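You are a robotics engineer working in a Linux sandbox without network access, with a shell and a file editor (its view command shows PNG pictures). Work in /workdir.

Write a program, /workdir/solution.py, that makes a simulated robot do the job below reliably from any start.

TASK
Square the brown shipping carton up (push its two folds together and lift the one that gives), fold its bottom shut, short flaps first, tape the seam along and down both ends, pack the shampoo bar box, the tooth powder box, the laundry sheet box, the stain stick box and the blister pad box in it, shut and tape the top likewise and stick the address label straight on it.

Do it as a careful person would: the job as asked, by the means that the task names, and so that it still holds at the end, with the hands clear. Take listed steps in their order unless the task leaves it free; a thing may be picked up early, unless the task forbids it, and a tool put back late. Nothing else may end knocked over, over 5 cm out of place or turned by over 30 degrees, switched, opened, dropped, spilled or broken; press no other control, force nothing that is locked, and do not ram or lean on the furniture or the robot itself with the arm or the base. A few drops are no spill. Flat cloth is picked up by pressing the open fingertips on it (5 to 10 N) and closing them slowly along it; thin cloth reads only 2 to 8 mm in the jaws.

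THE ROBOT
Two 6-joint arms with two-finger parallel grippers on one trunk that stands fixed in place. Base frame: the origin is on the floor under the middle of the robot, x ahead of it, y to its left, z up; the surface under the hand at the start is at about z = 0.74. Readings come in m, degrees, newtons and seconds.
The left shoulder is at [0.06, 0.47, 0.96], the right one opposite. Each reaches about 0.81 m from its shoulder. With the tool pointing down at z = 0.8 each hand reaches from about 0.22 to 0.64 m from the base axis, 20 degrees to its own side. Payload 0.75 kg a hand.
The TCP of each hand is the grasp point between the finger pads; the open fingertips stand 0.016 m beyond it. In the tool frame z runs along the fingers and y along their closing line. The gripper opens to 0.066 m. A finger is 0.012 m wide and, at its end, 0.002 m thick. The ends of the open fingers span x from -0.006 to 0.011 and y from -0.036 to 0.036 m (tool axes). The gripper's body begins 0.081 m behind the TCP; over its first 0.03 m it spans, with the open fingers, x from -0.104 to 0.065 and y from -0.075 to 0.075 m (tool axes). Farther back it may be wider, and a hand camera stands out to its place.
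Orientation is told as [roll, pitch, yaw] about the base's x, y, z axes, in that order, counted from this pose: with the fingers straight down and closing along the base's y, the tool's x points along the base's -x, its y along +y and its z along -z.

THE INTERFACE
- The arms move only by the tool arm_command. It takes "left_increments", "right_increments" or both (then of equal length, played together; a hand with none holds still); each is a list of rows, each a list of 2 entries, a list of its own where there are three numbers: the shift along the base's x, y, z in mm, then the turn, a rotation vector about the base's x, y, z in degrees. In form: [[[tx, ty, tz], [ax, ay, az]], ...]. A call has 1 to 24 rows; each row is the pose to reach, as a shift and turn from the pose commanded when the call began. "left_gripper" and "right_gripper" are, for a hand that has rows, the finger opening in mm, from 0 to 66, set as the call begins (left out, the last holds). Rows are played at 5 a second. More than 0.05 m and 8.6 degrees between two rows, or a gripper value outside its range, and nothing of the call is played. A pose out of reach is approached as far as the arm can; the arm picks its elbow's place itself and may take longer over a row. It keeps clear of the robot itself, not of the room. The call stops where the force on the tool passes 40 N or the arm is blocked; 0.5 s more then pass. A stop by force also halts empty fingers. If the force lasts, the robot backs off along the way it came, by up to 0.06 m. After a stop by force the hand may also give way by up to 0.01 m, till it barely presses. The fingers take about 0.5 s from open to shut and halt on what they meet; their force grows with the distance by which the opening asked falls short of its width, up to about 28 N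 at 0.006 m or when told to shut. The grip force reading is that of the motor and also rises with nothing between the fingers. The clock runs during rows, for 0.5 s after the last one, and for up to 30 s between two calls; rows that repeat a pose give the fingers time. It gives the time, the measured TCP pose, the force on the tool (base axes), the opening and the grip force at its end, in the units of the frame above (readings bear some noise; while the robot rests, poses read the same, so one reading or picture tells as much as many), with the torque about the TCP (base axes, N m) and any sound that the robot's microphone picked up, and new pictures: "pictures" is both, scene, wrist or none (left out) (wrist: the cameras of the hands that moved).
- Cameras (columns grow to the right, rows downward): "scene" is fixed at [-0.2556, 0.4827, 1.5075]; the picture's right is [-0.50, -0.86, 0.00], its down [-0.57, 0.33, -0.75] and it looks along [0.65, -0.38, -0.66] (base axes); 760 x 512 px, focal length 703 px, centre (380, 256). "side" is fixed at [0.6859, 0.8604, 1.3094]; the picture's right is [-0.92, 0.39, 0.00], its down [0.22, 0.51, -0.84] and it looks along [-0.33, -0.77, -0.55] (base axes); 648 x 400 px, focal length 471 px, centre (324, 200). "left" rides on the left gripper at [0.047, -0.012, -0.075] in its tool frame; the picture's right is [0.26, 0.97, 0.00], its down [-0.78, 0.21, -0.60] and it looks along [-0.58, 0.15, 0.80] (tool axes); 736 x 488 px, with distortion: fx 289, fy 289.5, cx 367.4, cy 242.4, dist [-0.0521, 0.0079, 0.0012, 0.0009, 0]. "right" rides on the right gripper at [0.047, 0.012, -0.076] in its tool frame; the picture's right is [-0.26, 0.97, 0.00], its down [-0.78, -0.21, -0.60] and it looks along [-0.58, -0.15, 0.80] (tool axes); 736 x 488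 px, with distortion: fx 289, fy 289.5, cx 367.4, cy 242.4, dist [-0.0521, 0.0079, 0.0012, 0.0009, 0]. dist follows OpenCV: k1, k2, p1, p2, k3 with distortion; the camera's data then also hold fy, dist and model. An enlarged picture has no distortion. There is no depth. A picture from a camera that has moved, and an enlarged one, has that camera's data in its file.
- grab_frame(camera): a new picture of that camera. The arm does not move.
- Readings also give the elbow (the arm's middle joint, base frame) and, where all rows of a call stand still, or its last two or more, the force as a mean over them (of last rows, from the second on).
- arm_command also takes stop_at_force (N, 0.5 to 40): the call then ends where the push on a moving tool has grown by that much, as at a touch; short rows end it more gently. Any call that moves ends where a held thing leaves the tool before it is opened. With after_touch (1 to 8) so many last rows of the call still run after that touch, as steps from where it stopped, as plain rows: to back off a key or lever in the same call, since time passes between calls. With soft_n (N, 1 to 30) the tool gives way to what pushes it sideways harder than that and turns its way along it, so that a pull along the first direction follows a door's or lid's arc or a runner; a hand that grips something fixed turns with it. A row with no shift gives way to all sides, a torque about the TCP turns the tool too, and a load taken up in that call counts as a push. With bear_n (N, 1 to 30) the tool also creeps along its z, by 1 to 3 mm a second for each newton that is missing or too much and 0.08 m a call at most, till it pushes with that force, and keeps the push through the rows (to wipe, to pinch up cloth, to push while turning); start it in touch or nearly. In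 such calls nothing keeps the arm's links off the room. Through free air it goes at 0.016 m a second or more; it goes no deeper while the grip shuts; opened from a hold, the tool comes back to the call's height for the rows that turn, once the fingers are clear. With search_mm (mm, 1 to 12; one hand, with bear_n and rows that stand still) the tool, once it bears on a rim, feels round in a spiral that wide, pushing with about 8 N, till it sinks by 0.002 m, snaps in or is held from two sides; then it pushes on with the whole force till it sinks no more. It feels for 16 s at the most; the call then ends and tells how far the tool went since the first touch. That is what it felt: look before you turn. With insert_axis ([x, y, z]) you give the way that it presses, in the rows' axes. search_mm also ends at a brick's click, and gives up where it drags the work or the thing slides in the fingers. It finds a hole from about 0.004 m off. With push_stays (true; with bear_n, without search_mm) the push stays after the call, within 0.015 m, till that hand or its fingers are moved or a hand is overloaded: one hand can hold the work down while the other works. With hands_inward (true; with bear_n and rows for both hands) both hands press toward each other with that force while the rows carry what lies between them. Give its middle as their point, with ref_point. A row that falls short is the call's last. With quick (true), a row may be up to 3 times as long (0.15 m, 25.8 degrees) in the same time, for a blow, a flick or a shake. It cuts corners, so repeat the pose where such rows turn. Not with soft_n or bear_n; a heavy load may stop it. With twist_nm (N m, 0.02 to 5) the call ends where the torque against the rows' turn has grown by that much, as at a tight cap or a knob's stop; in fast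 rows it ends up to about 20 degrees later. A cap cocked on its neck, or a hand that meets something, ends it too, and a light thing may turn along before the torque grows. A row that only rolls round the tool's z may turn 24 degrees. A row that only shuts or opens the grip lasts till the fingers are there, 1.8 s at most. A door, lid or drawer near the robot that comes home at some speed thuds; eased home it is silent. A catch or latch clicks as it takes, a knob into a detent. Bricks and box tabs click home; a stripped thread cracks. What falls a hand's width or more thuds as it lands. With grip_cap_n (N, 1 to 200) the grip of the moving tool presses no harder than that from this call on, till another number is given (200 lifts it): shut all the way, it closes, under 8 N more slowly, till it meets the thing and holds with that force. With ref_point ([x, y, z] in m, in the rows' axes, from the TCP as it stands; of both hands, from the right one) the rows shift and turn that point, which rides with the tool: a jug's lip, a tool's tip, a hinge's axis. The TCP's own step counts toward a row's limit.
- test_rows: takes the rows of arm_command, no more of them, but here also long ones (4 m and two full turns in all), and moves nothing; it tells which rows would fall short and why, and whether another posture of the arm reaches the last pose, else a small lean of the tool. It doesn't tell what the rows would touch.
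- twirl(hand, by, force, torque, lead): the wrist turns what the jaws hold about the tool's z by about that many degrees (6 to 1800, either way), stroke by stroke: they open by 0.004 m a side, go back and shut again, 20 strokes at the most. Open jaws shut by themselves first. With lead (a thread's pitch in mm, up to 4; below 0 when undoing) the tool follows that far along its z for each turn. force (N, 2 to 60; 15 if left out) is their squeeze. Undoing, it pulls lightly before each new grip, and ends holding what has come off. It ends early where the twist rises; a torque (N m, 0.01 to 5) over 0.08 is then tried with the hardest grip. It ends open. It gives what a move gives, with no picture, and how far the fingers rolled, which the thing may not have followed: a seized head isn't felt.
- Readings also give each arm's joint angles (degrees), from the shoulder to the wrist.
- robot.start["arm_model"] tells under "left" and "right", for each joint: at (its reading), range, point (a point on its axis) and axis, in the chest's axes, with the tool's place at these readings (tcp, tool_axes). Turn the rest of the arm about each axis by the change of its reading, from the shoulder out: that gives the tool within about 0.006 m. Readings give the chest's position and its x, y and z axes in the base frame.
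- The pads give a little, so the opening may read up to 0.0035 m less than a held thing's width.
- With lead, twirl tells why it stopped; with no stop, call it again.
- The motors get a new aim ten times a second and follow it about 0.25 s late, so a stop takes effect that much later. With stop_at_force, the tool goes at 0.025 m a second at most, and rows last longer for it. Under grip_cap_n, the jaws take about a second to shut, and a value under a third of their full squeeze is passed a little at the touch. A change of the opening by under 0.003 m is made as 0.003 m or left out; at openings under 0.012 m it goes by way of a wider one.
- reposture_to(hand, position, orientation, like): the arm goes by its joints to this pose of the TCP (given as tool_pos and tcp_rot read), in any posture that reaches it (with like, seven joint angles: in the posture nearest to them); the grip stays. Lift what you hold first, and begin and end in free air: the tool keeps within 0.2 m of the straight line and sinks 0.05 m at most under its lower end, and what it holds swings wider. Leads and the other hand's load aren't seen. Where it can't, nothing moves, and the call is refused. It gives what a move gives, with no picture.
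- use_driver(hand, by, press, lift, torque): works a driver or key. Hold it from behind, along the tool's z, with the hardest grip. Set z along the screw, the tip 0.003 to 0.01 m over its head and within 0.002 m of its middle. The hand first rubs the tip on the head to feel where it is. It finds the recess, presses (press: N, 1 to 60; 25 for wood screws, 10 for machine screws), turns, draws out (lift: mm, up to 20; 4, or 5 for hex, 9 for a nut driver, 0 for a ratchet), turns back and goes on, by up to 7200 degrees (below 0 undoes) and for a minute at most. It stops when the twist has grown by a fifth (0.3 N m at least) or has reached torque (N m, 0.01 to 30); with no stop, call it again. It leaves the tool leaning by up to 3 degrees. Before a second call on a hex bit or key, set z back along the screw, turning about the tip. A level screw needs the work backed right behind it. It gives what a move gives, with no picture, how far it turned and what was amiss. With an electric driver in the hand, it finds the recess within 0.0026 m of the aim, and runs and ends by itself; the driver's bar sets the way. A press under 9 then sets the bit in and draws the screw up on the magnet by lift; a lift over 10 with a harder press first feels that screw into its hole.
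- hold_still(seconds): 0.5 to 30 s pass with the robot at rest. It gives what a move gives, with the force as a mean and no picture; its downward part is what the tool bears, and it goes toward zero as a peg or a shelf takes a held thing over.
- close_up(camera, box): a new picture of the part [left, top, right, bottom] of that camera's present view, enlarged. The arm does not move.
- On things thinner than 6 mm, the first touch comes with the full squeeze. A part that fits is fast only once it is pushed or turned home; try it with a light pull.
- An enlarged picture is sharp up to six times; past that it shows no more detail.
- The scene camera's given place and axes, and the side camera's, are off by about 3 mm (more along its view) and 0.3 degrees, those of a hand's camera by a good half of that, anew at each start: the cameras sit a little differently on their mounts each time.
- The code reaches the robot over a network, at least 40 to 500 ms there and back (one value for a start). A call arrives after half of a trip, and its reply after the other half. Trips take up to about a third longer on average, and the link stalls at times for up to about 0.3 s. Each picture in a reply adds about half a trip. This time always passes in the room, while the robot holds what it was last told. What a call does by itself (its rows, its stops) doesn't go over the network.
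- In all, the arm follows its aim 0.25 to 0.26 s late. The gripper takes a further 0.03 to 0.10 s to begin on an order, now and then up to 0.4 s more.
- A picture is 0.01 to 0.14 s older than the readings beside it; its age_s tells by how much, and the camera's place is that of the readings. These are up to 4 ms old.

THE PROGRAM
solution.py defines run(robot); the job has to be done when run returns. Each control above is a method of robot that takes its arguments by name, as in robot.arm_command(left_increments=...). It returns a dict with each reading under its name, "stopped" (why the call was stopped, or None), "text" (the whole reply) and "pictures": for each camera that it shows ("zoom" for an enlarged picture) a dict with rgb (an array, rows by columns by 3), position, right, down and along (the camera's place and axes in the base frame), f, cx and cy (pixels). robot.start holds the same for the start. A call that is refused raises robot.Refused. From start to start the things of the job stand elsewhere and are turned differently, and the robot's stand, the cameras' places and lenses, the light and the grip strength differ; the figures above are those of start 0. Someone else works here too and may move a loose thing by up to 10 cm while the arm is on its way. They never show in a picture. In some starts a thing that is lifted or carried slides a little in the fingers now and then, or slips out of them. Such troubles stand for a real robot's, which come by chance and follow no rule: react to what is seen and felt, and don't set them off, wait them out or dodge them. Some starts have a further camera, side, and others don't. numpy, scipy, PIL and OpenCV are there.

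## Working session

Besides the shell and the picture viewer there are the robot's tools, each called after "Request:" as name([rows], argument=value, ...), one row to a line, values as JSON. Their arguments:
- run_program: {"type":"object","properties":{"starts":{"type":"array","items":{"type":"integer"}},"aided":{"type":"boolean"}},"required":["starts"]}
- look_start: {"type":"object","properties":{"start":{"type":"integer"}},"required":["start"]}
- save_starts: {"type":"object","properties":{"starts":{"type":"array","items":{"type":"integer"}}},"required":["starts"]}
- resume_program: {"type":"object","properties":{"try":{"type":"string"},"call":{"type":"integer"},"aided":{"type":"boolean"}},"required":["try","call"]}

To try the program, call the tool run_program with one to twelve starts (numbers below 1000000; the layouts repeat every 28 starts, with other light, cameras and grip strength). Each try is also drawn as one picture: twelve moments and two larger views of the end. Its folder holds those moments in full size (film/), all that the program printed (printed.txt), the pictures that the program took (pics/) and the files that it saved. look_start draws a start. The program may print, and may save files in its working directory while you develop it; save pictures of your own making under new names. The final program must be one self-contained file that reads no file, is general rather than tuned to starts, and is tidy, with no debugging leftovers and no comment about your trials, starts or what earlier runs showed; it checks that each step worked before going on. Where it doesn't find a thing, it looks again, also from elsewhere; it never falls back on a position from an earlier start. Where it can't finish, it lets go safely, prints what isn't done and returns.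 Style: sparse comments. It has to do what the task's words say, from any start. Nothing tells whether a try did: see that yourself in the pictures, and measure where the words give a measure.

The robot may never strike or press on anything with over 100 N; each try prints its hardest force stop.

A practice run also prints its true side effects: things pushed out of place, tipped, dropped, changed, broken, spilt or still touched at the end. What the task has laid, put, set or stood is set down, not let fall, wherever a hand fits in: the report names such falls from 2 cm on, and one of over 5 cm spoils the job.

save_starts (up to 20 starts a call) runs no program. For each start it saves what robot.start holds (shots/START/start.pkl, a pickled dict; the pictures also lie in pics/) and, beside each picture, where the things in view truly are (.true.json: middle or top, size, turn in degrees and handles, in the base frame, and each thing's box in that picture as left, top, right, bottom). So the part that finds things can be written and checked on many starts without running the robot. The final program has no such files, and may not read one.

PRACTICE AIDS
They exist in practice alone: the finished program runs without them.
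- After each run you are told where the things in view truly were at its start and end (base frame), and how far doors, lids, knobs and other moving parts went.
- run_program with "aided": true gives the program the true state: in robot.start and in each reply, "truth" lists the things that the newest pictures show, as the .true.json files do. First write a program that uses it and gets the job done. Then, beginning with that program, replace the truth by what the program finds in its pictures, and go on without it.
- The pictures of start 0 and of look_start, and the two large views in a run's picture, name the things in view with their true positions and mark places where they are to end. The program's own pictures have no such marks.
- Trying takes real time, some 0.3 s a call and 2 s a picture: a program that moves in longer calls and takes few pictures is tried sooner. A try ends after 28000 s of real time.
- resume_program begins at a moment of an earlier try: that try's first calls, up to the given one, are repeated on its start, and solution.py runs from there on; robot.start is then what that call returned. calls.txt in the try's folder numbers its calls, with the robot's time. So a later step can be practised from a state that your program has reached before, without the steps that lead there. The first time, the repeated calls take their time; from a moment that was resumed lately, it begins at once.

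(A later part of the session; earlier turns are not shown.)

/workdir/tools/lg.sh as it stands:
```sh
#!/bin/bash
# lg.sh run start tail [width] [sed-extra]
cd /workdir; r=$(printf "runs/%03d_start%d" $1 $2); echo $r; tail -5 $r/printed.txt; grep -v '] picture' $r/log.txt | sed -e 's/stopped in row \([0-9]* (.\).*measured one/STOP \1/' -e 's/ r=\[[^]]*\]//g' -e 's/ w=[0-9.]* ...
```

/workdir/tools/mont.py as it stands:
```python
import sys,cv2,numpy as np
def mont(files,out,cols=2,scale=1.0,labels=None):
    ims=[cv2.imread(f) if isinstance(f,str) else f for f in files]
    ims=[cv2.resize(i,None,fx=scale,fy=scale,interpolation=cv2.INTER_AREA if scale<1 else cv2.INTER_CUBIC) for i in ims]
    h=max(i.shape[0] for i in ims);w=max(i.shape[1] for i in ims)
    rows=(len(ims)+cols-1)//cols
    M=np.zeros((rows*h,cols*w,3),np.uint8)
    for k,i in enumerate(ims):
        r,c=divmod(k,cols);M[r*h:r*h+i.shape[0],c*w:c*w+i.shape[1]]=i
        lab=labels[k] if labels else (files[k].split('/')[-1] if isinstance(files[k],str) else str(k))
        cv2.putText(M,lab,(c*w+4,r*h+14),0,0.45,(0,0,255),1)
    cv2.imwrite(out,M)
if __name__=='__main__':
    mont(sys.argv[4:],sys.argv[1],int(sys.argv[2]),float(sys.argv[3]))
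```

Request:
run_program(starts=[22,5,9,12,23,2,26], aided=true)

```text
start 22: the program crashed; ended at 67 s after 40 calls; force stops 0; side effects: none; picture: runs/021_start22/film.png
truly, at the start (base frame, m): brown shipping carton middle [0.402, 0.041, 0.742], turned -86.0 degrees; shampoo bar box middle [0.338, 0.303, 0.757], turned 49.0 degrees; brown shipping carton inside top [0.358, 0.038, 0.828], turned -86.0 degrees; tooth powder box middle [0.333, 0.446, 0.758], turned 85.0 degrees; laundry sheet box middle [0.433, 0.28, 0.755], turned -88.0 degrees; stain stick box middle [0.668, 0.173, 0.756], turned 108.0 degrees; blister pad box middle [0.568, 0.31, 0.753], turned -175.0 degrees; address label middle [0.563, -0.48, 0.815], turned -90.0 degrees; brown shipping carton back bottom flap middle [0.319, -0.134, 0.752], turned to 0.0 degrees (shut 90.0, open 0.0); brown shipping carton front bottom flap middle [0.309, 0.035, 0.742], turned to 0.0 degrees (shut 90.0, open 0.0); brown shipping carton right bottom flap middle [0.326, -0.169, 0.745], turned to -0.0 degrees (shut 90.0, open 0.0); brown shipping carton left bottom flap middle [0.31, 0.07, 0.749], turned to 0.0 degrees (shut 90.0, open 0.0); brown shipping carton back wall middle [0.413, -0.128, 0.752], turned to 178.0 degrees (shut 90.0, open 0.0); brown shipping carton left wall middle [0.4, 0.076, 0.749], turned to 2.0 degrees (shut 90.0, open 0.0); brown shipping carton right wall middle [0.415, -0.164, 0.745], turned to 2.0 degrees (shut 90.0, open 0.0); brown shipping carton left top flap middle [0.49, 0.082, 0.749], turned to 0.0 degrees (shut 90.0, open 0.0)
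truly, at the end (base frame, m): brown shipping carton middle [0.383, 0.043, 0.742], turned -86.0 degrees; shampoo bar box middle [0.338, 0.303, 0.757], turned 49.0 degrees; brown shipping carton inside top [0.338, 0.04, 0.828], turned -86.0 degrees; tooth powder box middle [0.333, 0.446, 0.758], turned 85.0 degrees; laundry sheet box middle [0.433, 0.28, 0.755], turned -88.0 degrees; stain stick box middle [0.668, 0.173, 0.756], turned 108.0 degrees; blister pad box middle [0.568, 0.31, 0.753], turned -175.0 degrees; address label middle [0.563, -0.48, 0.815], turned -90.0 degrees; brown shipping carton right wall middle [0.394, -0.114, 0.82], turned to 65.2 degrees (shut 90.0, open 0.0); brown shipping carton left wall middle [0.377, 0.129, 0.822], turned to 65.2 degrees (shut 90.0, open 0.0); brown shipping carton right top flap middle [0.483, -0.108, 0.82], turned to 0.0 degrees (shut 90.0, open 0.0); brown shipping carton back wall middle [0.388, -0.028, 0.9], turned to 114.8 degrees (shut 90.0, open 0.0); brown shipping carton right bottom flap middle [0.304, -0.12, 0.82], turned to 0.0 degrees (shut 90.0, open 0.0); brown shipping carton left top flap middle [0.467, 0.135, 0.822], turned to 0.0 degrees (shut 90.0, open 0.0); brown shipping carton left bottom flap middle [0.287, 0.123, 0.822], turned to 0.0 degrees (shut 90.0, open 0.0); brown shipping carton back top flap middle [0.481, -0.022, 0.9], turned to 0.0 degrees (shut 90.0, open 0.0)
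truly, parts that move: brown shipping carton back bottom flap turns from 90 (shut) to 0 (open) degrees: 0 at the start, 0 to 0 on the way, 0 at the end; brown shipping carton front bottom flap turns from 90 (shut) to 0 (open) degrees: 0 at the start, 0 to 0 on the way, 0 at the end; brown shipping carton right bottom flap turns from 90 (shut) to 0 (open) degrees: -0 at the start, -0 to -0 on the way, 0 at the end; brown shipping carton left bottom flap turns from 90 (shut) to 0 (open) degrees: 0 at the start, 0 to 0 on the way, 0 at the end; brown shipping carton back wall turns from 90 (shut) to 0 (open) degrees: 178 at the start, 49.3 to 178 on the way, 114.8 at the end; brown shipping carton left wall turns from 90 (shut) to 0 (open) degrees: 2 at the start, 2 to 130.7 on the way, 65.2 at the end; brown shipping carton right wall turns from 90 (shut) to 0 (open) degrees: 2 at the start, 2 to 130.7 on the way, 65.2 at the end; brown shipping carton left top flap turns from 90 (shut) to 0 (open) degrees: 0 at the start, 0 to 0 on the way, 0 at the end
Traceback (most recent call last):
  File "solution.py", line 762, in run
    fold_test(d,box)
    ~~~~~~~~~^^^^^^^
  File "solution.py", line 707, in fold_test
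    d.swing(*short(0,out=0.04),turn=45)
    ~~~~~~~^^^^^^^^^^^^^^^^^^^^^^^^^^^^
  File "solution.py", line 356, in swing
    return self.move(**paths, **{"speed": 0.2, **options})
           ~~~~~~~~~^^^^^^^^^^^^^^^^^^^^^^^^^^^^^^^^^^^^^^
  File "solution.py", line 629, in move
    ok = super().move(left, right, **k)
  File "solution.py", line 313, in move
    self.take(self.robot.arm_command(**call))
              ~~~~~~~~~~~~~~~~~~~~~~^^^^^^^^
  File "solution.py", line 609, in f
    r = getattr(s.r, name)(**k); s.n += 1; s.note(r)
Refused: row 1 steps farther than a row can; nothing moved

start 5: the program crashed; ended at 63 s after 40 calls; force stops 0; side effects: none; picture: runs/021_start5/film.png
truly, at the start (base frame, m): brown shipping carton middle [0.361, 0.037, 0.742], turned -93.0 degrees; shampoo bar box middle [0.392, 0.432, 0.757], turned -22.0 degrees; brown shipping carton inside top [0.316, 0.04, 0.828], turned -93.0 degrees; tooth powder box middle [0.272, 0.453, 0.758], turned 14.0 degrees; laundry sheet box middle [0.365, 0.311, 0.755], turned 123.0 degrees; stain stick box middle [0.636, 0.083, 0.756], turned 31.0 degrees; blister pad box middle [0.552, 0.203, 0.753], turned -8.0 degrees; address label middle [0.627, -0.489, 0.815], turned -102.0 degrees; brown shipping carton left wall middle [0.363, 0.072, 0.749], turned to 2.0 degrees (shut 90.0, open 0.0); brown shipping carton left top flap middle [0.452, 0.067, 0.749], turned to 0.0 degrees (shut 90.0, open 0.0); brown shipping carton left bottom flap middle [0.273, 0.077, 0.749], turned to 0.0 degrees (shut 90.0, open 0.0); brown shipping carton back bottom flap middle [0.257, -0.127, 0.752], turned to 0.0 degrees (shut 90.0, open 0.0); brown shipping carton back wall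 middle [0.351, -0.132, 0.752], turned to 178.0 degrees (shut 90.0, open 0.0); brown shipping carton front top flap middle [0.454, 0.032, 0.742], turned to 0.0 degrees (shut 90.0, open 0.0); brown shipping carton front bottom flap middle [0.267, 0.043, 0.742], turned to 0.0 degrees (shut 90.0, open 0.0); brown shipping carton back top flap middle [0.444, -0.138, 0.752], turned to 0.0 degrees (shut 90.0, open 0.0)
truly, at the end (base frame, m): brown shipping carton middle [0.364, 0.027, 0.742], turned -92.0 degrees; shampoo bar box middle [0.392, 0.432, 0.757], turned -22.0 degrees; tooth powder box middle [0.272, 0.453, 0.758], turned 14.0 degrees; laundry sheet box middle [0.365, 0.311, 0.755], turned 123.0 degrees; stain stick box middle [0.636, 0.083, 0.756], turned 31.0 degrees; blister pad box middle [0.552, 0.203, 0.753], turned -8.0 degrees; address label middle [0.627, -0.489, 0.815], turned -102.0 degrees; brown shipping carton right wall middle [0.358, -0.117, 0.825], turned to 74.3 degrees (shut 90.0, open 0.0); brown shipping carton right top flap middle [0.448, -0.121, 0.825], turned to 0.0 degrees (shut 90.0, open 0.0); brown shipping carton left wall middle [0.367, 0.126, 0.826], turned to 74.3 degrees (shut 90.0, open 0.0); brown shipping carton left top flap middle [0.457, 0.123, 0.826], turned to 0.0 degrees (shut 90.0, open 0.0); brown shipping carton back wall middle [0.362, -0.018, 0.909], turned to 105.7 degrees (shut 90.0, open 0.0); brown shipping carton right bottom flap middle [0.268, -0.114, 0.825], turned to 0.0 degrees (shut 90.0, open 0.0); brown shipping carton back top flap middle [0.456, -0.022, 0.909], turned to 0.0 degrees (shut 90.0, open 0.0); brown shipping carton left bottom flap middle [0.278, 0.13, 0.826], turned to 0.0 degrees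 (shut 90.0, open 0.0); red tape gun middle [0.405, -0.326, 0.769], turned 11.0 degrees
truly, parts that move: brown shipping carton left wall turns from 90 (shut) to 0 (open) degrees: 2 at the start, 2 to 135 on the way, 74.3 at the end; brown shipping carton left top flap turns from 90 (shut) to 0 (open) degrees: 0 at the start, 0 to 0 on the way, 0 at the end; brown shipping carton left bottom flap turns from 90 (shut) to 0 (open) degrees: 0 at the start, 0 to 0 on the way, 0 at the end; brown shipping carton back bottom flap turns from 90 (shut) to 0 (open) degrees: 0 at the start, 0 to 0 on the way, 0 at the end; brown shipping carton back wall turns from 90 (shut) to 0 (open) degrees: 178 at the start, 45 to 178 on the way, 105.7 at the end; brown shipping carton front top flap turns from 90 (shut) to 0 (open) degrees: 0 at the start, 0 to 0.2 on the way, 0.2 at the end; brown shipping carton front bottom flap turns from 90 (shut) to 0 (open) degrees: 0 at the start, 0 to 0 on the way, 0 at the end; brown shipping carton back top flap turns from 90 (shut) to 0 (open) degrees: 0 at the start, 0 to 0 on the way, 0 at the end
Traceback (most recent call last):
  File "solution.py", line 762, in run
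    fold_test(d,box)
    ~~~~~~~~~^^^^^^^
  File "solution.py", line 707, in fold_test
    d.swing(*short(0,out=0.04),turn=45)
    ~~~~~~~^^^^^^^^^^^^^^^^^^^^^^^^^^^^
  File "solution.py", line 356, in swing
    return self.move(**paths, **{"speed": 0.2, **options})
           ~~~~~~~~~^^^^^^^^^^^^^^^^^^^^^^^^^^^^^^^^^^^^^^
  File "solution.py", line 629, in move
    ok = super().move(left, right, **k)
  File "solution.py", line 313, in move
    self.take(self.robot.arm_command(**call))
              ~~~~~~~~~~~~~~~~~~~~~~^^^^^^^^
  File "solution.py", line 609, in f
    r = getattr(s.r, name)(**k); s.n += 1; s.note(r)
Refused: row 14 steps farther than a row can; nothing moved

start 9: the program crashed; ended at 66 s after 41 calls; force stops 0; side effects: none; picture: runs/021_start9/film.png
truly, at the start (base frame, m): brown shipping carton middle [0.447, 0.091, 0.742], turned -94.0 degrees; shampoo bar box middle [0.374, 0.376, 0.757], turned -178.0 degrees; brown shipping carton inside top [0.402, 0.095, 0.828], turned -94.0 degrees; tooth powder box middle [0.51, 0.356, 0.758], turned -23.0 degrees; laundry sheet box middle [0.598, 0.466, 0.755], turned 5.0 degrees; stain stick box middle [0.545, 0.561, 0.756], turned -170.0 degrees; blister pad box middle [0.732, 0.308, 0.753], turned -6.0 degrees; address label middle [0.538, -0.456, 0.815], turned -97.0 degrees; brown shipping carton back bottom flap middle [0.34, -0.071, 0.752], turned to 0.0 degrees (shut 90.0, open 0.0); brown shipping carton right bottom flap middle [0.341, -0.106, 0.745], turned to -0.0 degrees (shut 90.0, open 0.0); brown shipping carton front bottom flap middle [0.353, 0.098, 0.742], turned to 0.0 degrees (shut 90.0, open 0.0); brown shipping carton back wall middle [0.434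, -0.078, 0.752], turned to 178.0 degrees (shut 90.0, open 0.0); brown shipping carton left bottom flap middle [0.36, 0.133, 0.749], turned to 0.0 degrees (shut 90.0, open 0.0); brown shipping carton left wall middle [0.449, 0.126, 0.749], turned to 2.0 degrees (shut 90.0, open 0.0); brown shipping carton back top flap middle [0.527, -0.085, 0.752], turned to 0.0 degrees (shut 90.0, open 0.0); brown shipping carton front top flap middle [0.54, 0.084, 0.742], turned to 0.0 degrees (shut 90.0, open 0.0)
truly, at the end (base frame, m): brown shipping carton middle [0.408, 0.036, 0.742], turned -95.0 degrees; shampoo bar box middle [0.374, 0.376, 0.757], turned -178.0 degrees; brown shipping carton inside top [0.364, 0.04, 0.828], turned -95.0 degrees; tooth powder box middle [0.51, 0.356, 0.758], turned -23.0 degrees; laundry sheet box middle [0.598, 0.466, 0.755], turned 5.0 degrees; stain stick box middle [0.545, 0.561, 0.756], turned -170.0 degrees; blister pad box middle [0.732, 0.308, 0.753], turned -6.0 degrees; address label middle [0.538, -0.456, 0.815], turned -97.0 degrees; brown shipping carton right wall middle [0.395, -0.111, 0.824], turned to 72.5 degrees (shut 90.0, open 0.0); brown shipping carton left wall middle [0.417, 0.132, 0.825], turned to 72.5 degrees (shut 90.0, open 0.0); brown shipping carton right bottom flap middle [0.305, -0.103, 0.824], turned to 0.0 degrees (shut 90.0, open 0.0); brown shipping carton left bottom flap middle [0.327, 0.14, 0.825], turned to 0.0 degrees (shut 90.0, open 0.0); brown shipping carton right top flap middle [0.484, -0.119, 0.824], turned to 0.0 degrees (shut 90.0, open 0.0); brown shipping carton back wall middle [0.403, -0.015, 0.908], turned to 107.5 degrees (shut 90.0, open 0.0); brown shipping carton left top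 flap middle [0.506, 0.123, 0.825], turned to 0.0 degrees (shut 90.0, open 0.0); brown shipping carton back bottom flap middle [0.31, -0.007, 0.908], turned to 0.0 degrees (shut 90.0, open 0.0)
truly, parts that move: brown shipping carton back bottom flap turns from 90 (shut) to 0 (open) degrees: 0 at the start, 0 to 0 on the way, 0 at the end; brown shipping carton right bottom flap turns from 90 (shut) to 0 (open) degrees: -0 at the start, -0 to -0 on the way, 0 at the end; brown shipping carton front bottom flap turns from 90 (shut) to 0 (open) degrees: 0 at the start, 0 to 0.4 on the way, 0.4 at the end; brown shipping carton back wall turns from 90 (shut) to 0 (open) degrees: 178 at the start, 45 to 178 on the way, 107.5 at the end; brown shipping carton left bottom flap turns from 90 (shut) to 0 (open) degrees: 0 at the start, 0 to 0 on the way, 0 at the end; brown shipping carton left wall turns from 90 (shut) to 0 (open) degrees: 2 at the start, 2 to 135 on the way, 72.5 at the end; brown shipping carton back top flap turns from 90 (shut) to 0 (open) degrees: 0 at the start, 0 to 0 on the way, 0 at the end; brown shipping carton front top flap turns from 90 (shut) to 0 (open) degrees: 0 at the start, 0 to 0 on the way, 0 at the end
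Traceback (most recent call last):
  File "solution.py", line 762, in run
    fold_test(d,box)
    ~~~~~~~~~^^^^^^^
  File "solution.py", line 707, in fold_test
    d.swing(*short(0,out=0.04),turn=45)
    ~~~~~~~^^^^^^^^^^^^^^^^^^^^^^^^^^^^
  File "solution.py", line 356, in swing
    return self.move(**paths, **{"speed": 0.2, **options})
           ~~~~~~~~~^^^^^^^^^^^^^^^^^^^^^^^^^^^^^^^^^^^^^^
  File "solution.py", line 629, in move
    ok = super().move(left, right, **k)
  File "solution.py", line 313, in move
    self.take(self.robot.arm_command(**call))
              ~~~~~~~~~~~~~~~~~~~~~~^^^^^^^^
  File "solution.py", line 609, in f
    r = getattr(s.r, name)(**k); s.n += 1; s.note(r)
Refused: row 2 steps farther than a row can; nothing moved

start 12: the program crashed; ended at 77 s after 53 calls; force stops 0; side effects: none; picture: runs/021_start12/film.png
truly, at the start (base frame, m): brown shipping carton middle [0.463, 0.098, 0.742], turned -92.0 degrees; shampoo bar box middle [0.571, 0.346, 0.757], turned -37.0 degrees; brown shipping carton inside top [0.418, 0.1, 0.828], turned -92.0 degrees; tooth powder box middle [0.416, 0.4, 0.758], turned -170.0 degrees; laundry sheet box middle [0.71, 0.352, 0.755], turned 110.0 degrees; stain stick box middle [0.655, 0.18, 0.756], turned 49.0 degrees; blister pad box middle [0.606, 0.454, 0.753], turned -45.0 degrees; address label middle [0.613, -0.43, 0.815], turned -90.0 degrees; brown shipping carton back bottom flap middle [0.362, -0.068, 0.752], turned to 0.0 degrees (shut 90.0, open 0.0); brown shipping carton back wall middle [0.456, -0.072, 0.752], turned to 178.0 degrees (shut 90.0, open 0.0); brown shipping carton front bottom flap middle [0.369, 0.102, 0.742], turned to 0.0 degrees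 (shut 90.0, open 0.0); brown shipping carton left bottom flap middle [0.375, 0.137, 0.749], turned to 0.0 degrees (shut 90.0, open 0.0); brown shipping carton back top flap middle [0.55, -0.076, 0.752], turned to 0.0 degrees (shut 90.0, open 0.0); brown shipping carton left wall middle [0.464, 0.133, 0.749], turned to 2.0 degrees (shut 90.0, open 0.0); brown shipping carton front top flap middle [0.557, 0.094, 0.742], turned to 0.0 degrees (shut 90.0, open 0.0); brown shipping carton left top flap middle [0.554, 0.129, 0.749], turned to 0.0 degrees (shut 90.0, open 0.0)
truly, at the end (base frame, m): brown shipping carton middle [0.393, 0.027, 0.742], turned -94.0 degrees; shampoo bar box middle [0.571, 0.346, 0.757], turned -37.0 degrees; tooth powder box middle [0.416, 0.4, 0.758], turned -170.0 degrees; laundry sheet box middle [0.71, 0.352, 0.755], turned 110.0 degrees; stain stick box middle [0.655, 0.18, 0.756], turned 49.0 degrees; blister pad box middle [0.606, 0.454, 0.753], turned -45.0 degrees; address label middle [0.613, -0.43, 0.815], turned -90.0 degrees; brown shipping carton left wall middle [0.401, 0.122, 0.825], turned to 72.4 degrees (shut 90.0, open 0.0); brown shipping carton right top flap middle [0.472, -0.127, 0.824], turned to 0.2 degrees (shut 90.0, open 0.0); brown shipping carton right wall middle [0.382, -0.12, 0.824], turned to 72.4 degrees (shut 90.0, open 0.0); brown shipping carton left bottom flap middle [0.311, 0.129, 0.825], turned to 0.0 degrees (shut 90.0, open 0.0); brown shipping carton left top flap middle [0.49, 0.116, 0.825], turned to 0.0 degrees (shut 90.0, open 0.0); brown shipping carton back top flap middle [0.483, -0.032, 0.908], turned to 0.0 degrees (shut 90.0, open 0.0); brown shipping carton back wall middle [0.389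, -0.024, 0.908], turned to 107.6 degrees (shut 90.0, open 0.0); brown shipping carton right bottom flap middle [0.292, -0.113, 0.824], turned to -0.0 degrees (shut 90.0, open 0.0); red tape gun middle [0.517, -0.291, 0.769], turned 10.0 degrees
truly, parts that move: brown shipping carton back bottom flap turns from 90 (shut) to 0 (open) degrees: 0 at the start, 0 to 0 on the way, 0 at the end; brown shipping carton back wall turns from 90 (shut) to 0 (open) degrees: 178 at the start, 45 to 178 on the way, 107.6 at the end; brown shipping carton front bottom flap turns from 90 (shut) to 0 (open) degrees: 0 at the start, 0 to 0.7 on the way, 0.7 at the end; brown shipping carton left bottom flap turns from 90 (shut) to 0 (open) degrees: 0 at the start, 0 to 0 on the way, 0 at the end; brown shipping carton back top flap turns from 90 (shut) to 0 (open) degrees: 0 at the start, 0 to 0 on the way, 0 at the end; brown shipping carton left wall turns from 90 (shut) to 0 (open) degrees: 2 at the start, 2 to 135 on the way, 72.4 at the end; brown shipping carton front top flap turns from 90 (shut) to 0 (open) degrees: 0 at the start, 0 to 0 on the way, 0 at the end; brown shipping carton left top flap turns from 90 (shut) to 0 (open) degrees: 0 at the start, 0 to 0 on the way, 0 at the end
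Traceback (most recent call last):
  File "solution.py", line 762, in run
    fold_test(d,box)
    ~~~~~~~~~^^^^^^^
  File "solution.py", line 707, in fold_test
    d.swing(*short(0,out=0.04),turn=45)
    ~~~~~~~^^^^^^^^^^^^^^^^^^^^^^^^^^^^
  File "solution.py", line 356, in swing
    return self.move(**paths, **{"speed": 0.2, **options})
           ~~~~~~~~~^^^^^^^^^^^^^^^^^^^^^^^^^^^^^^^^^^^^^^
  File "solution.py", line 629, in move
    ok = super().move(left, right, **k)
  File "solution.py", line 313, in move
    self.take(self.robot.arm_command(**call))
              ~~~~~~~~~~~~~~~~~~~~~~^^^^^^^^
  File "solution.py", line 609, in f
    r = getattr(s.r, name)(**k); s.n += 1; s.note(r)
Refused: row 2 steps farther than a row can; nothing moved

start 23: the program ran to its end; ended at 37 s after 28 calls; force stops 0; side effects: wj carton left is still touched; wj gun is still touched; picture: runs/021_start23/film.png
truly, at the start (base frame, m): brown shipping carton middle [0.492, 0.143, 0.742], turned -91.0 degrees; shampoo bar box middle [0.3, 0.195, 0.757], turned -110.0 degrees; brown shipping carton inside top [0.448, 0.144, 0.828], turned -91.0 degrees; tooth powder box middle [0.34, 0.46, 0.758], turned -67.0 degrees; laundry sheet box middle [0.441, 0.515, 0.755], turned 105.0 degrees; stain stick box middle [0.641, 0.31, 0.756], turned 14.0 degrees; blister pad box middle [0.385, 0.315, 0.753], turned 166.0 degrees; address label middle [0.431, -0.468, 0.815], turned -82.0 degrees; label feeder middle [0.457, -0.464, 0.777], turned -82.0 degrees; brown shipping carton left bottom flap middle [0.403, 0.18, 0.749], turned to 0.0 degrees (shut 90.0, open 0.0); brown shipping carton left wall middle [0.493, 0.178, 0.749], turned to 2.0 degrees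 (shut 90.0, open 0.0); red tape gun middle [0.44, -0.284, 0.769], turned -3.0 degrees; brown shipping carton front bottom flap middle [0.398, 0.145, 0.742], turned to 0.0 degrees (shut 90.0, open 0.0); brown shipping carton left top flap middle [0.583, 0.176, 0.749], turned to 0.0 degrees (shut 90.0, open 0.0); brown shipping carton front top flap middle [0.586, 0.141, 0.742], turned to 0.0 degrees (shut 90.0, open 0.0)
truly, at the end (base frame, m): brown shipping carton middle [0.495, 0.141, 0.742], turned -92.0 degrees; shampoo bar box middle [0.3, 0.195, 0.757], turned -110.0 degrees; brown shipping carton inside top [0.45, 0.142, 0.828], turned -92.0 degrees; tooth powder box middle [0.34, 0.46, 0.758], turned -67.0 degrees; laundry sheet box middle [0.441, 0.515, 0.755], turned 105.0 degrees; stain stick box middle [0.641, 0.31, 0.756], turned 14.0 degrees; blister pad box middle [0.385, 0.315, 0.753], turned 166.0 degrees; address label middle [0.431, -0.468, 0.815], turned -82.0 degrees; brown shipping carton left wall middle [0.496, 0.176, 0.749], turned to 2.0 degrees (shut 90.0, open 0.0); brown shipping carton left bottom flap middle [0.406, 0.179, 0.749], turned to 0.0 degrees (shut 90.0, open 0.0); red tape gun middle [0.425, -0.008, 0.968], turned -40.0 degrees; brown shipping carton left top flap middle [0.586, 0.173, 0.749], turned to 0.0 degrees (shut 90.0, open 0.0); brown shipping carton front bottom flap middle [0.401, 0.144, 0.742], turned to 0.0 degrees (shut 90.0, open 0.0); brown shipping carton front top flap middle [0.589, 0.138, 0.742], turned to 0.0 degrees (shut 90.0, open 0.0); brown shipping carton back wall middle [0.49, -0.029, 0.752], turned to 178.0 degrees (shut 90.0, open 0.0); brown shipping carton back bottom flap middle [0.396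, -0.026, 0.752], turned to 0.0 degrees (shut 90.0, open 0.0)
truly, parts that move: brown shipping carton left bottom flap turns from 90 (shut) to 0 (open) degrees: 0 at the start, 0 to 0 on the way, 0 at the end; brown shipping carton left wall turns from 90 (shut) to 0 (open) degrees: 2 at the start, 2 to 2 on the way, 2 at the end; brown shipping carton front bottom flap turns from 90 (shut) to 0 (open) degrees: 0 at the start, 0 to 0 on the way, 0 at the end; brown shipping carton left top flap turns from 90 (shut) to 0 (open) degrees: 0 at the start, 0 to 0 on the way, 0 at the end; brown shipping carton front top flap turns from 90 (shut) to 0 (open) degrees: 0 at the start, 0 to 0 on the way, 0 at the end; brown shipping carton back wall turns from 90 (shut) to 0 (open) degrees: 178 at the start, 178 to 178 on the way, 178 at the end; brown shipping carton right bottom flap turns from 90 (shut) to 0 (open) degrees: -0 at the start, -0 to -0 on the way, -0 at the end; brown shipping carton back bottom flap turns from 90 (shut) to 0 (open) degrees: 0 at the start, 0 to 0 on the way, 0 at the end

start 2: the program ran to its end; ended at 38 s after 28 calls; force stops 0; side effects: wj carton left is still touched; wj gun is still touched; picture: runs/021_start2/film.png
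truly, at the start (base frame, m): brown shipping carton middle [0.353, 0.094, 0.742], turned -91.0 degrees; shampoo bar box middle [0.271, 0.509, 0.757], turned 117.0 degrees; brown shipping carton inside top [0.308, 0.095, 0.828], turned -91.0 degrees; tooth powder box middle [0.446, 0.499, 0.758], turned -16.0 degrees; laundry sheet box middle [0.392, 0.304, 0.755], turned -120.0 degrees; stain stick box middle [0.576, 0.132, 0.756], turned -32.0 degrees; blister pad box middle [0.544, 0.397, 0.753], turned -84.0 degrees; address label middle [0.475, -0.442, 0.815], turned -114.0 degrees; brown shipping carton back bottom flap middle [0.256, -0.073, 0.752], turned to 0.0 degrees (shut 90.0, open 0.0); brown shipping carton front bottom flap middle [0.259, 0.096, 0.742], turned to 0.0 degrees (shut 90.0, open 0.0); brown shipping carton back wall middle [0.349, -0.075, 0.752], turned to 178.0 degrees (shut 90.0, open 0.0); brown shipping carton left bottom flap middle [0.264, 0.131, 0.749], turned to 0.0 degrees (shut 90.0, open 0.0); brown shipping carton left wall middle [0.354, 0.13, 0.749], turned to 2.0 degrees (shut 90.0, open 0.0); brown shipping carton back top flap middle [0.443, -0.077, 0.752], turned to 0.0 degrees (shut 90.0, open 0.0); brown shipping carton front top flap middle [0.447, 0.092, 0.742], turned to 0.0 degrees (shut 90.0, open 0.0); brown shipping carton left top flap middle [0.444, 0.128, 0.749], turned to 0.0 degrees (shut 90.0, open 0.0)
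truly, at the end (base frame, m): brown shipping carton middle [0.357, 0.09, 0.742], turned -91.0 degrees; shampoo bar box middle [0.271, 0.509, 0.757], turned 117.0 degrees; brown shipping carton inside top [0.312, 0.091, 0.828], turned -91.0 degrees; tooth powder box middle [0.446, 0.499, 0.758], turned -16.0 degrees; laundry sheet box middle [0.392, 0.304, 0.755], turned -120.0 degrees; stain stick box middle [0.576, 0.132, 0.756], turned -32.0 degrees; blister pad box middle [0.544, 0.397, 0.753], turned -84.0 degrees; address label middle [0.475, -0.442, 0.815], turned -114.0 degrees; brown shipping carton left wall middle [0.358, 0.125, 0.748], turned to 2.0 degrees (shut 90.0, open 0.0); brown shipping carton left bottom flap middle [0.268, 0.127, 0.748], turned to 0.0 degrees (shut 90.0, open 0.0); red tape gun middle [0.337, -0.096, 0.982], turned -41.0 degrees; brown shipping carton left top flap middle [0.448, 0.123, 0.748], turned to 0.0 degrees (shut 90.0, open 0.0); brown shipping carton front bottom flap middle [0.263, 0.092, 0.742], turned to 0.0 degrees (shut 90.0, open 0.0); brown shipping carton front top flap middle [0.451, 0.088, 0.742], turned to 0.0 degrees (shut 90.0, open 0.0); brown shipping carton back wall middle [0.354, -0.08, 0.752], turned to 178.0 degrees (shut 90.0, open 0.0); brown shipping carton back bottom flap middle [0.26, -0.078, 0.752], turned to 0.0 degrees (shut 90.0, open 0.0)
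truly, parts that move: brown shipping carton back bottom flap turns from 90 (shut) to 0 (open) degrees: 0 at the start, 0 to 0 on the way, 0 at the end; brown shipping carton front bottom flap turns from 90 (shut) to 0 (open) degrees: 0 at the start, 0 to 0 on the way, 0 at the end; brown shipping carton back wall turns from 90 (shut) to 0 (open) degrees: 178 at the start, 178 to 178 on the way, 178 at the end; brown shipping carton left bottom flap turns from 90 (shut) to 0 (open) degrees: 0 at the start, 0 to 0 on the way, 0 at the end; brown shipping carton left wall turns from 90 (shut) to 0 (open) degrees: 2 at the start, 2 to 2 on the way, 2 at the end; brown shipping carton back top flap turns from 90 (shut) to 0 (open) degrees: 0 at the start, 0 to 0 on the way, 0 at the end; brown shipping carton front top flap turns from 90 (shut) to 0 (open) degrees: 0 at the start, 0 to 0 on the way, 0 at the end; brown shipping carton left top flap turns from 90 (shut) to 0 (open) degrees: 0 at the start, 0 to 0 on the way, 0 at the end

start 26: the program ran to its end; ended at 43 s after 28 calls; force stops 0; side effects: wj carton left is still touched; wj gun is still touched; picture: runs/021_start26/film.png
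truly, at the start (base frame, m): brown shipping carton middle [0.423, 0.145, 0.742], turned -96.0 degrees; shampoo bar box middle [0.499, 0.537, 0.757], turned -27.0 degrees; brown shipping carton inside top [0.379, 0.15, 0.828], turned -96.0 degrees; tooth powder box middle [0.386, 0.497, 0.758], turned 83.0 degrees; laundry sheet box middle [0.302, 0.346, 0.755], turned -26.0 degrees; stain stick box middle [0.45, 0.38, 0.756], turned -91.0 degrees; blister pad box middle [0.564, 0.408, 0.753], turned 50.0 degrees; address label middle [0.647, -0.303, 0.815], turned -75.0 degrees; brown shipping carton back bottom flap middle [0.312, -0.014, 0.752], turned to 0.0 degrees (shut 90.0, open 0.0); brown shipping carton right bottom flap middle [0.313, -0.049, 0.745], turned to -0.0 degrees (shut 90.0, open 0.0); brown shipping carton back wall middle [0.406, -0.024, 0.752], turned to 178.0 degrees (shut 90.0, open 0.0); brown shipping carton front bottom flap middle [0.33, 0.155, 0.742], turned to 0.0 degrees (shut 90.0, open 0.0); brown shipping carton left bottom flap middle [0.337, 0.189, 0.749], turned to 0.0 degrees (shut 90.0, open 0.0); brown shipping carton left wall middle [0.427, 0.18, 0.749], turned to 2.0 degrees (shut 90.0, open 0.0); brown shipping carton back top flap middle [0.499, -0.033, 0.752], turned to 0.0 degrees (shut 90.0, open 0.0); brown shipping carton front top flap middle [0.516, 0.136, 0.742], turned to 0.0 degrees (shut 90.0, open 0.0)
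truly, at the end (base frame, m): brown shipping carton middle [0.427, 0.141, 0.742], turned -96.0 degrees; shampoo bar box middle [0.499, 0.537, 0.757], turned -27.0 degrees; brown shipping carton inside top [0.383, 0.146, 0.828], turned -96.0 degrees; tooth powder box middle [0.386, 0.497, 0.758], turned 83.0 degrees; laundry sheet box middle [0.302, 0.346, 0.755], turned -26.0 degrees; stain stick box middle [0.45, 0.38, 0.756], turned -91.0 degrees; blister pad box middle [0.564, 0.408, 0.753], turned 50.0 degrees; address label middle [0.647, -0.303, 0.815], turned -75.0 degrees; brown shipping carton left wall middle [0.431, 0.176, 0.748], turned to 2.0 degrees (shut 90.0, open 0.0); brown shipping carton left bottom flap middle [0.342, 0.186, 0.748], turned to 0.0 degrees (shut 90.0, open 0.0); red tape gun middle [0.331, -0.004, 0.935], turned -36.0 degrees; brown shipping carton left top flap middle [0.52, 0.166, 0.748], turned to 0.0 degrees (shut 90.0, open 0.0); brown shipping carton front bottom flap middle [0.334, 0.151, 0.742], turned to 0.0 degrees (shut 90.0, open 0.0); brown shipping carton front top flap middle [0.52, 0.131, 0.742], turned to 0.0 degrees (shut 90.0, open 0.0); brown shipping carton back bottom flap middle [0.315, -0.017, 0.752], turned to 0.0 degrees (shut 90.0, open 0.0); brown shipping carton right bottom flap middle [0.315, -0.053, 0.745], turned to -0.0 degrees (shut 90.0, open 0.0)
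truly, parts that move: brown shipping carton back bottom flap turns from 90 (shut) to 0 (open) degrees: 0 at the start, 0 to 0 on the way, 0 at the end; brown shipping carton right bottom flap turns from 90 (shut) to 0 (open) degrees: -0 at the start, -0 to -0 on the way, -0 at the end; brown shipping carton back wall turns from 90 (shut) to 0 (open) degrees: 178 at the start, 178 to 178 on the way, 178 at the end; brown shipping carton front bottom flap turns from 90 (shut) to 0 (open) degrees: 0 at the start, 0 to 0 on the way, 0 at the end; brown shipping carton left bottom flap turns from 90 (shut) to 0 (open) degrees: 0 at the start, 0 to 0 on the way, 0 at the end; brown shipping carton left wall turns from 90 (shut) to 0 (open) degrees: 2 at the start, 2 to 2 on the way, 2 at the end; brown shipping carton back top flap turns from 90 (shut) to 0 (open) degrees: 0 at the start, 0 to 0 on the way, 0 at the end; brown shipping carton front top flap turns from 90 (shut) to 0 (open) degrees: 0 at the start, 0 to 0 on the way, 0 at the end
```

```bash
cd /workdir; tools/lg.sh 21 9 32 215 | tail -32; python tools/mont.py view/m.png 4 0.55 $(for s in 23 2 26; do ls runs/021_start$s/pics/*zoom.png | sed -n '3,4p;9,10p'; done)
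```

```text
[8] t=12.1 | r [424 -201 769] d=[0.4 -0.4 0.9] F=[6 4 -6] # lw=2.0 C=[447 92 742]/-94/0
[9] t=13.6 | l [454 223 758] d=[0.6 1.3 -0.4] F=[-6 3 2] | r [423 -194 769] d=[-0.2 -0.0 0.2] F=[-6 -4 3] # lw=2.0 C=[448 92 742]/-94/0
[10] t=15.2 | l [455 223 758] d=[1.1 1.3 -0.7] F=[-5 11 4] | r [423 -194 768] d=[-0.7 -0.2 -0.6] F=[-3 -11 0] # lw=2.0 C=[447 92 743]/-94/0
heights [3.8, 8.0]
[11] t=17.1 | l [455 223 757] d=[1.5 1.6 -1.4] F=[1 16 1] | r [424 -194 790] d=[-0.3 -2.7 -2.1] F=[-2 -15 -4] # lw=9.9 C=[448 91 743]/-94/1
[12] t=18.6 | l [456 223 758] d=[1.7 1.2 -1.1] F=[5 8 2] | r [426 -185 823] d=[1.1 -2.3 -0.6] F=[0 -9 -4] # lw=21.2 C=[448 91 743]/-94/0
shrunk 9.3
[13] t=20.8 | l [451 187 758] d=[-0.2 2.3 -1.1] F=[-5 7 2] | r [425 -182 885] d=[-0.0 -0.0 1.4] F=[0 -4 -3] # lw=46.3 C=[444 54 743]/-94/0
[14] t=23.0 | l [443 94 757] d=[-0.6 -0.6 -0.1] F=[-6 6 2] | r [422 -170 933] d=[-3.3 2.8 1.0] F=[-6 -6 1] # lw=88.0 C=[435 -41 744]/-95/1
angle 85.6
[15] t=24.1 | r [423 -169 936] d=[-2.4 4.1 4.0] F=[-3 -3 1] # lw=88.3 C=[438 -43 745]/-93/2
[16] t=25.2 | r [424 -168 933] d=[-1.2 4.7 4.0] F=[2 0 6] # lw=89.4 C=[436 -42 744]/-94/1
[17] t=26.2 | r [424 -166 933] d=[-1.2 6.6 6.7] F=[3 1 12] # lw=90.1 C=[436 -42 744]/-94/1
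[18] t=27.3 | l [443 93 757] d=[-0.7 -1.7 -0.3] F=[-6 7 4] | r [425 -162 933] d=[0.1 3.3 6.3] F=[-6 -4 4] # lw=91.3 C=[436 -42 744]/-94/1
[19] t=28.8 | l [445 114 761] d=[-0.4 -0.6 1.2] F=[8 -5 -6] # lw=90.1 C=[435 -42 742]/-94/0
[20] t=31.2 | l [454 233 947] d=[-0.8 1.8 0.3] F=[1 -1 -5] # lw=90.2 C=[435 -42 742]/-94/0
[21] t=32.9 | r [428 -121 929] d=[-0.2 2.7 4.0] F=[-6 -5 1] # lw=104.2 C=[435 -42 742]/-94/0
[22] t=34.6 | r [428 -77 914] d=[-3.4 3.7 2.6] F=[-6 -6 0] # lw=118.5 C=[434 -38 742]/-94/0
[23] t=36.5 | r [432 -31 886] d=[-2.7 4.0 5.9] F=[-6 -8 4] # lw=135.0 C=[435 -31 742]/-94/0
[24] t=39.4 | r [425 -136 940] d=[-1.9 0.4 -0.1] F=[10 7 0] # lw=77.4 C=[435 -32 742]/-94/0
[25] t=40.6 | r [424 -165 970] d=[-0.5 1.3 0.4] F=[8 5 -1] # lw=72.4 C=[435 -32 742]/-94/0
[26] squared t=42.3 | r [419 -224 969] d=[-1.1 2.1 -1.0] F=[8 4 -1] # lw=72.3 C=[435 -32 742]/-94/0
[30] t=50.1 | l [443 119 949] d=[0.8 1.0 0.4] F=[1 0 2] | r [416 -238 949] d=[-1.6 0.6 -0.1] F=[0 1 2] # lw=72.3 C=[435 -32 742]/-94/0
[31] t=51.8 | l [441 103 829] d=[-0.8 -0.1 -0.1] F=[-5 4 3] | r [420 -223 830] d=[1.1 0.4 1.5] F=[-6 -1 4] # lw=72.3 C=[435 -32 742]/-94/0
[32] t=53.2 | l [440 79 829] d=[0.5 0.5 0.0] F=[-6 4 4] | r [421 -200 829] d=[0.9 -1.2 0.1] F=[-5 -3 4] # lw=72.2 C=[435 -31 742]/-94/0
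[33] t=54.7 | l [429 67 829] d=[-10.6 -11.7 0.1] F=[0 2 0] | r [414 -187 830] d=[-5.8 12.0 1.2] F=[-5 -2 2] # lw=52.9 C=[429 -30 767]/-95/12
[34] t=59.4 | l [405 154 910] d=[-2.3 -5.2 3.5] F=[3 4 6] | r [388 -117 908] d=[-0.3 1.7 1.3] F=[2 -6 3] # lw=74.5 C=[408 21 773]/-95/15
[35] t=61.1 | l [407 158 880] d=[0.1 -1.5 5.4] F=[-5 8 6] | r [390 -120 875] d=[1.9 -0.9 -0.2] F=[-5 -10 4] # lw=83.0 C=[409 22 757]/-94/7
[36] t=62.5 | l [407 159 876] d=[-0.1 -0.5 1.2] F=[-2 0 3] | r [389 -119 874] d=[1.0 -0.3 -0.9] F=[3 0 2] # lw=83.3 C=[409 24 754]/-94/6
[37] t=64.0 | l [410 199 876] d=[-0.1 -0.7 1.4] F=[4 -1 -5] | r [385 -158 875] d=[0.4 0.8 -0.2] F=[4 2 -7] # lw=73.2 C=[408 36 742]/-95/0
box [0.4019 0.0079 0.825 ] [-0.0878 0.0179 -0.996 -0.976 0.1985 0.0896 0.1993 0.9799 0. ]
[40] t=65.9 | l [411 228 930] d=[-1.2 -1.0 0.7] F=[5 -2 -6] | r [382 -188 941] d=[0.1 -0.2 -0.1] F=[6 2 -7] # lw=72.5 C=[408 36 742]/-95/0
```

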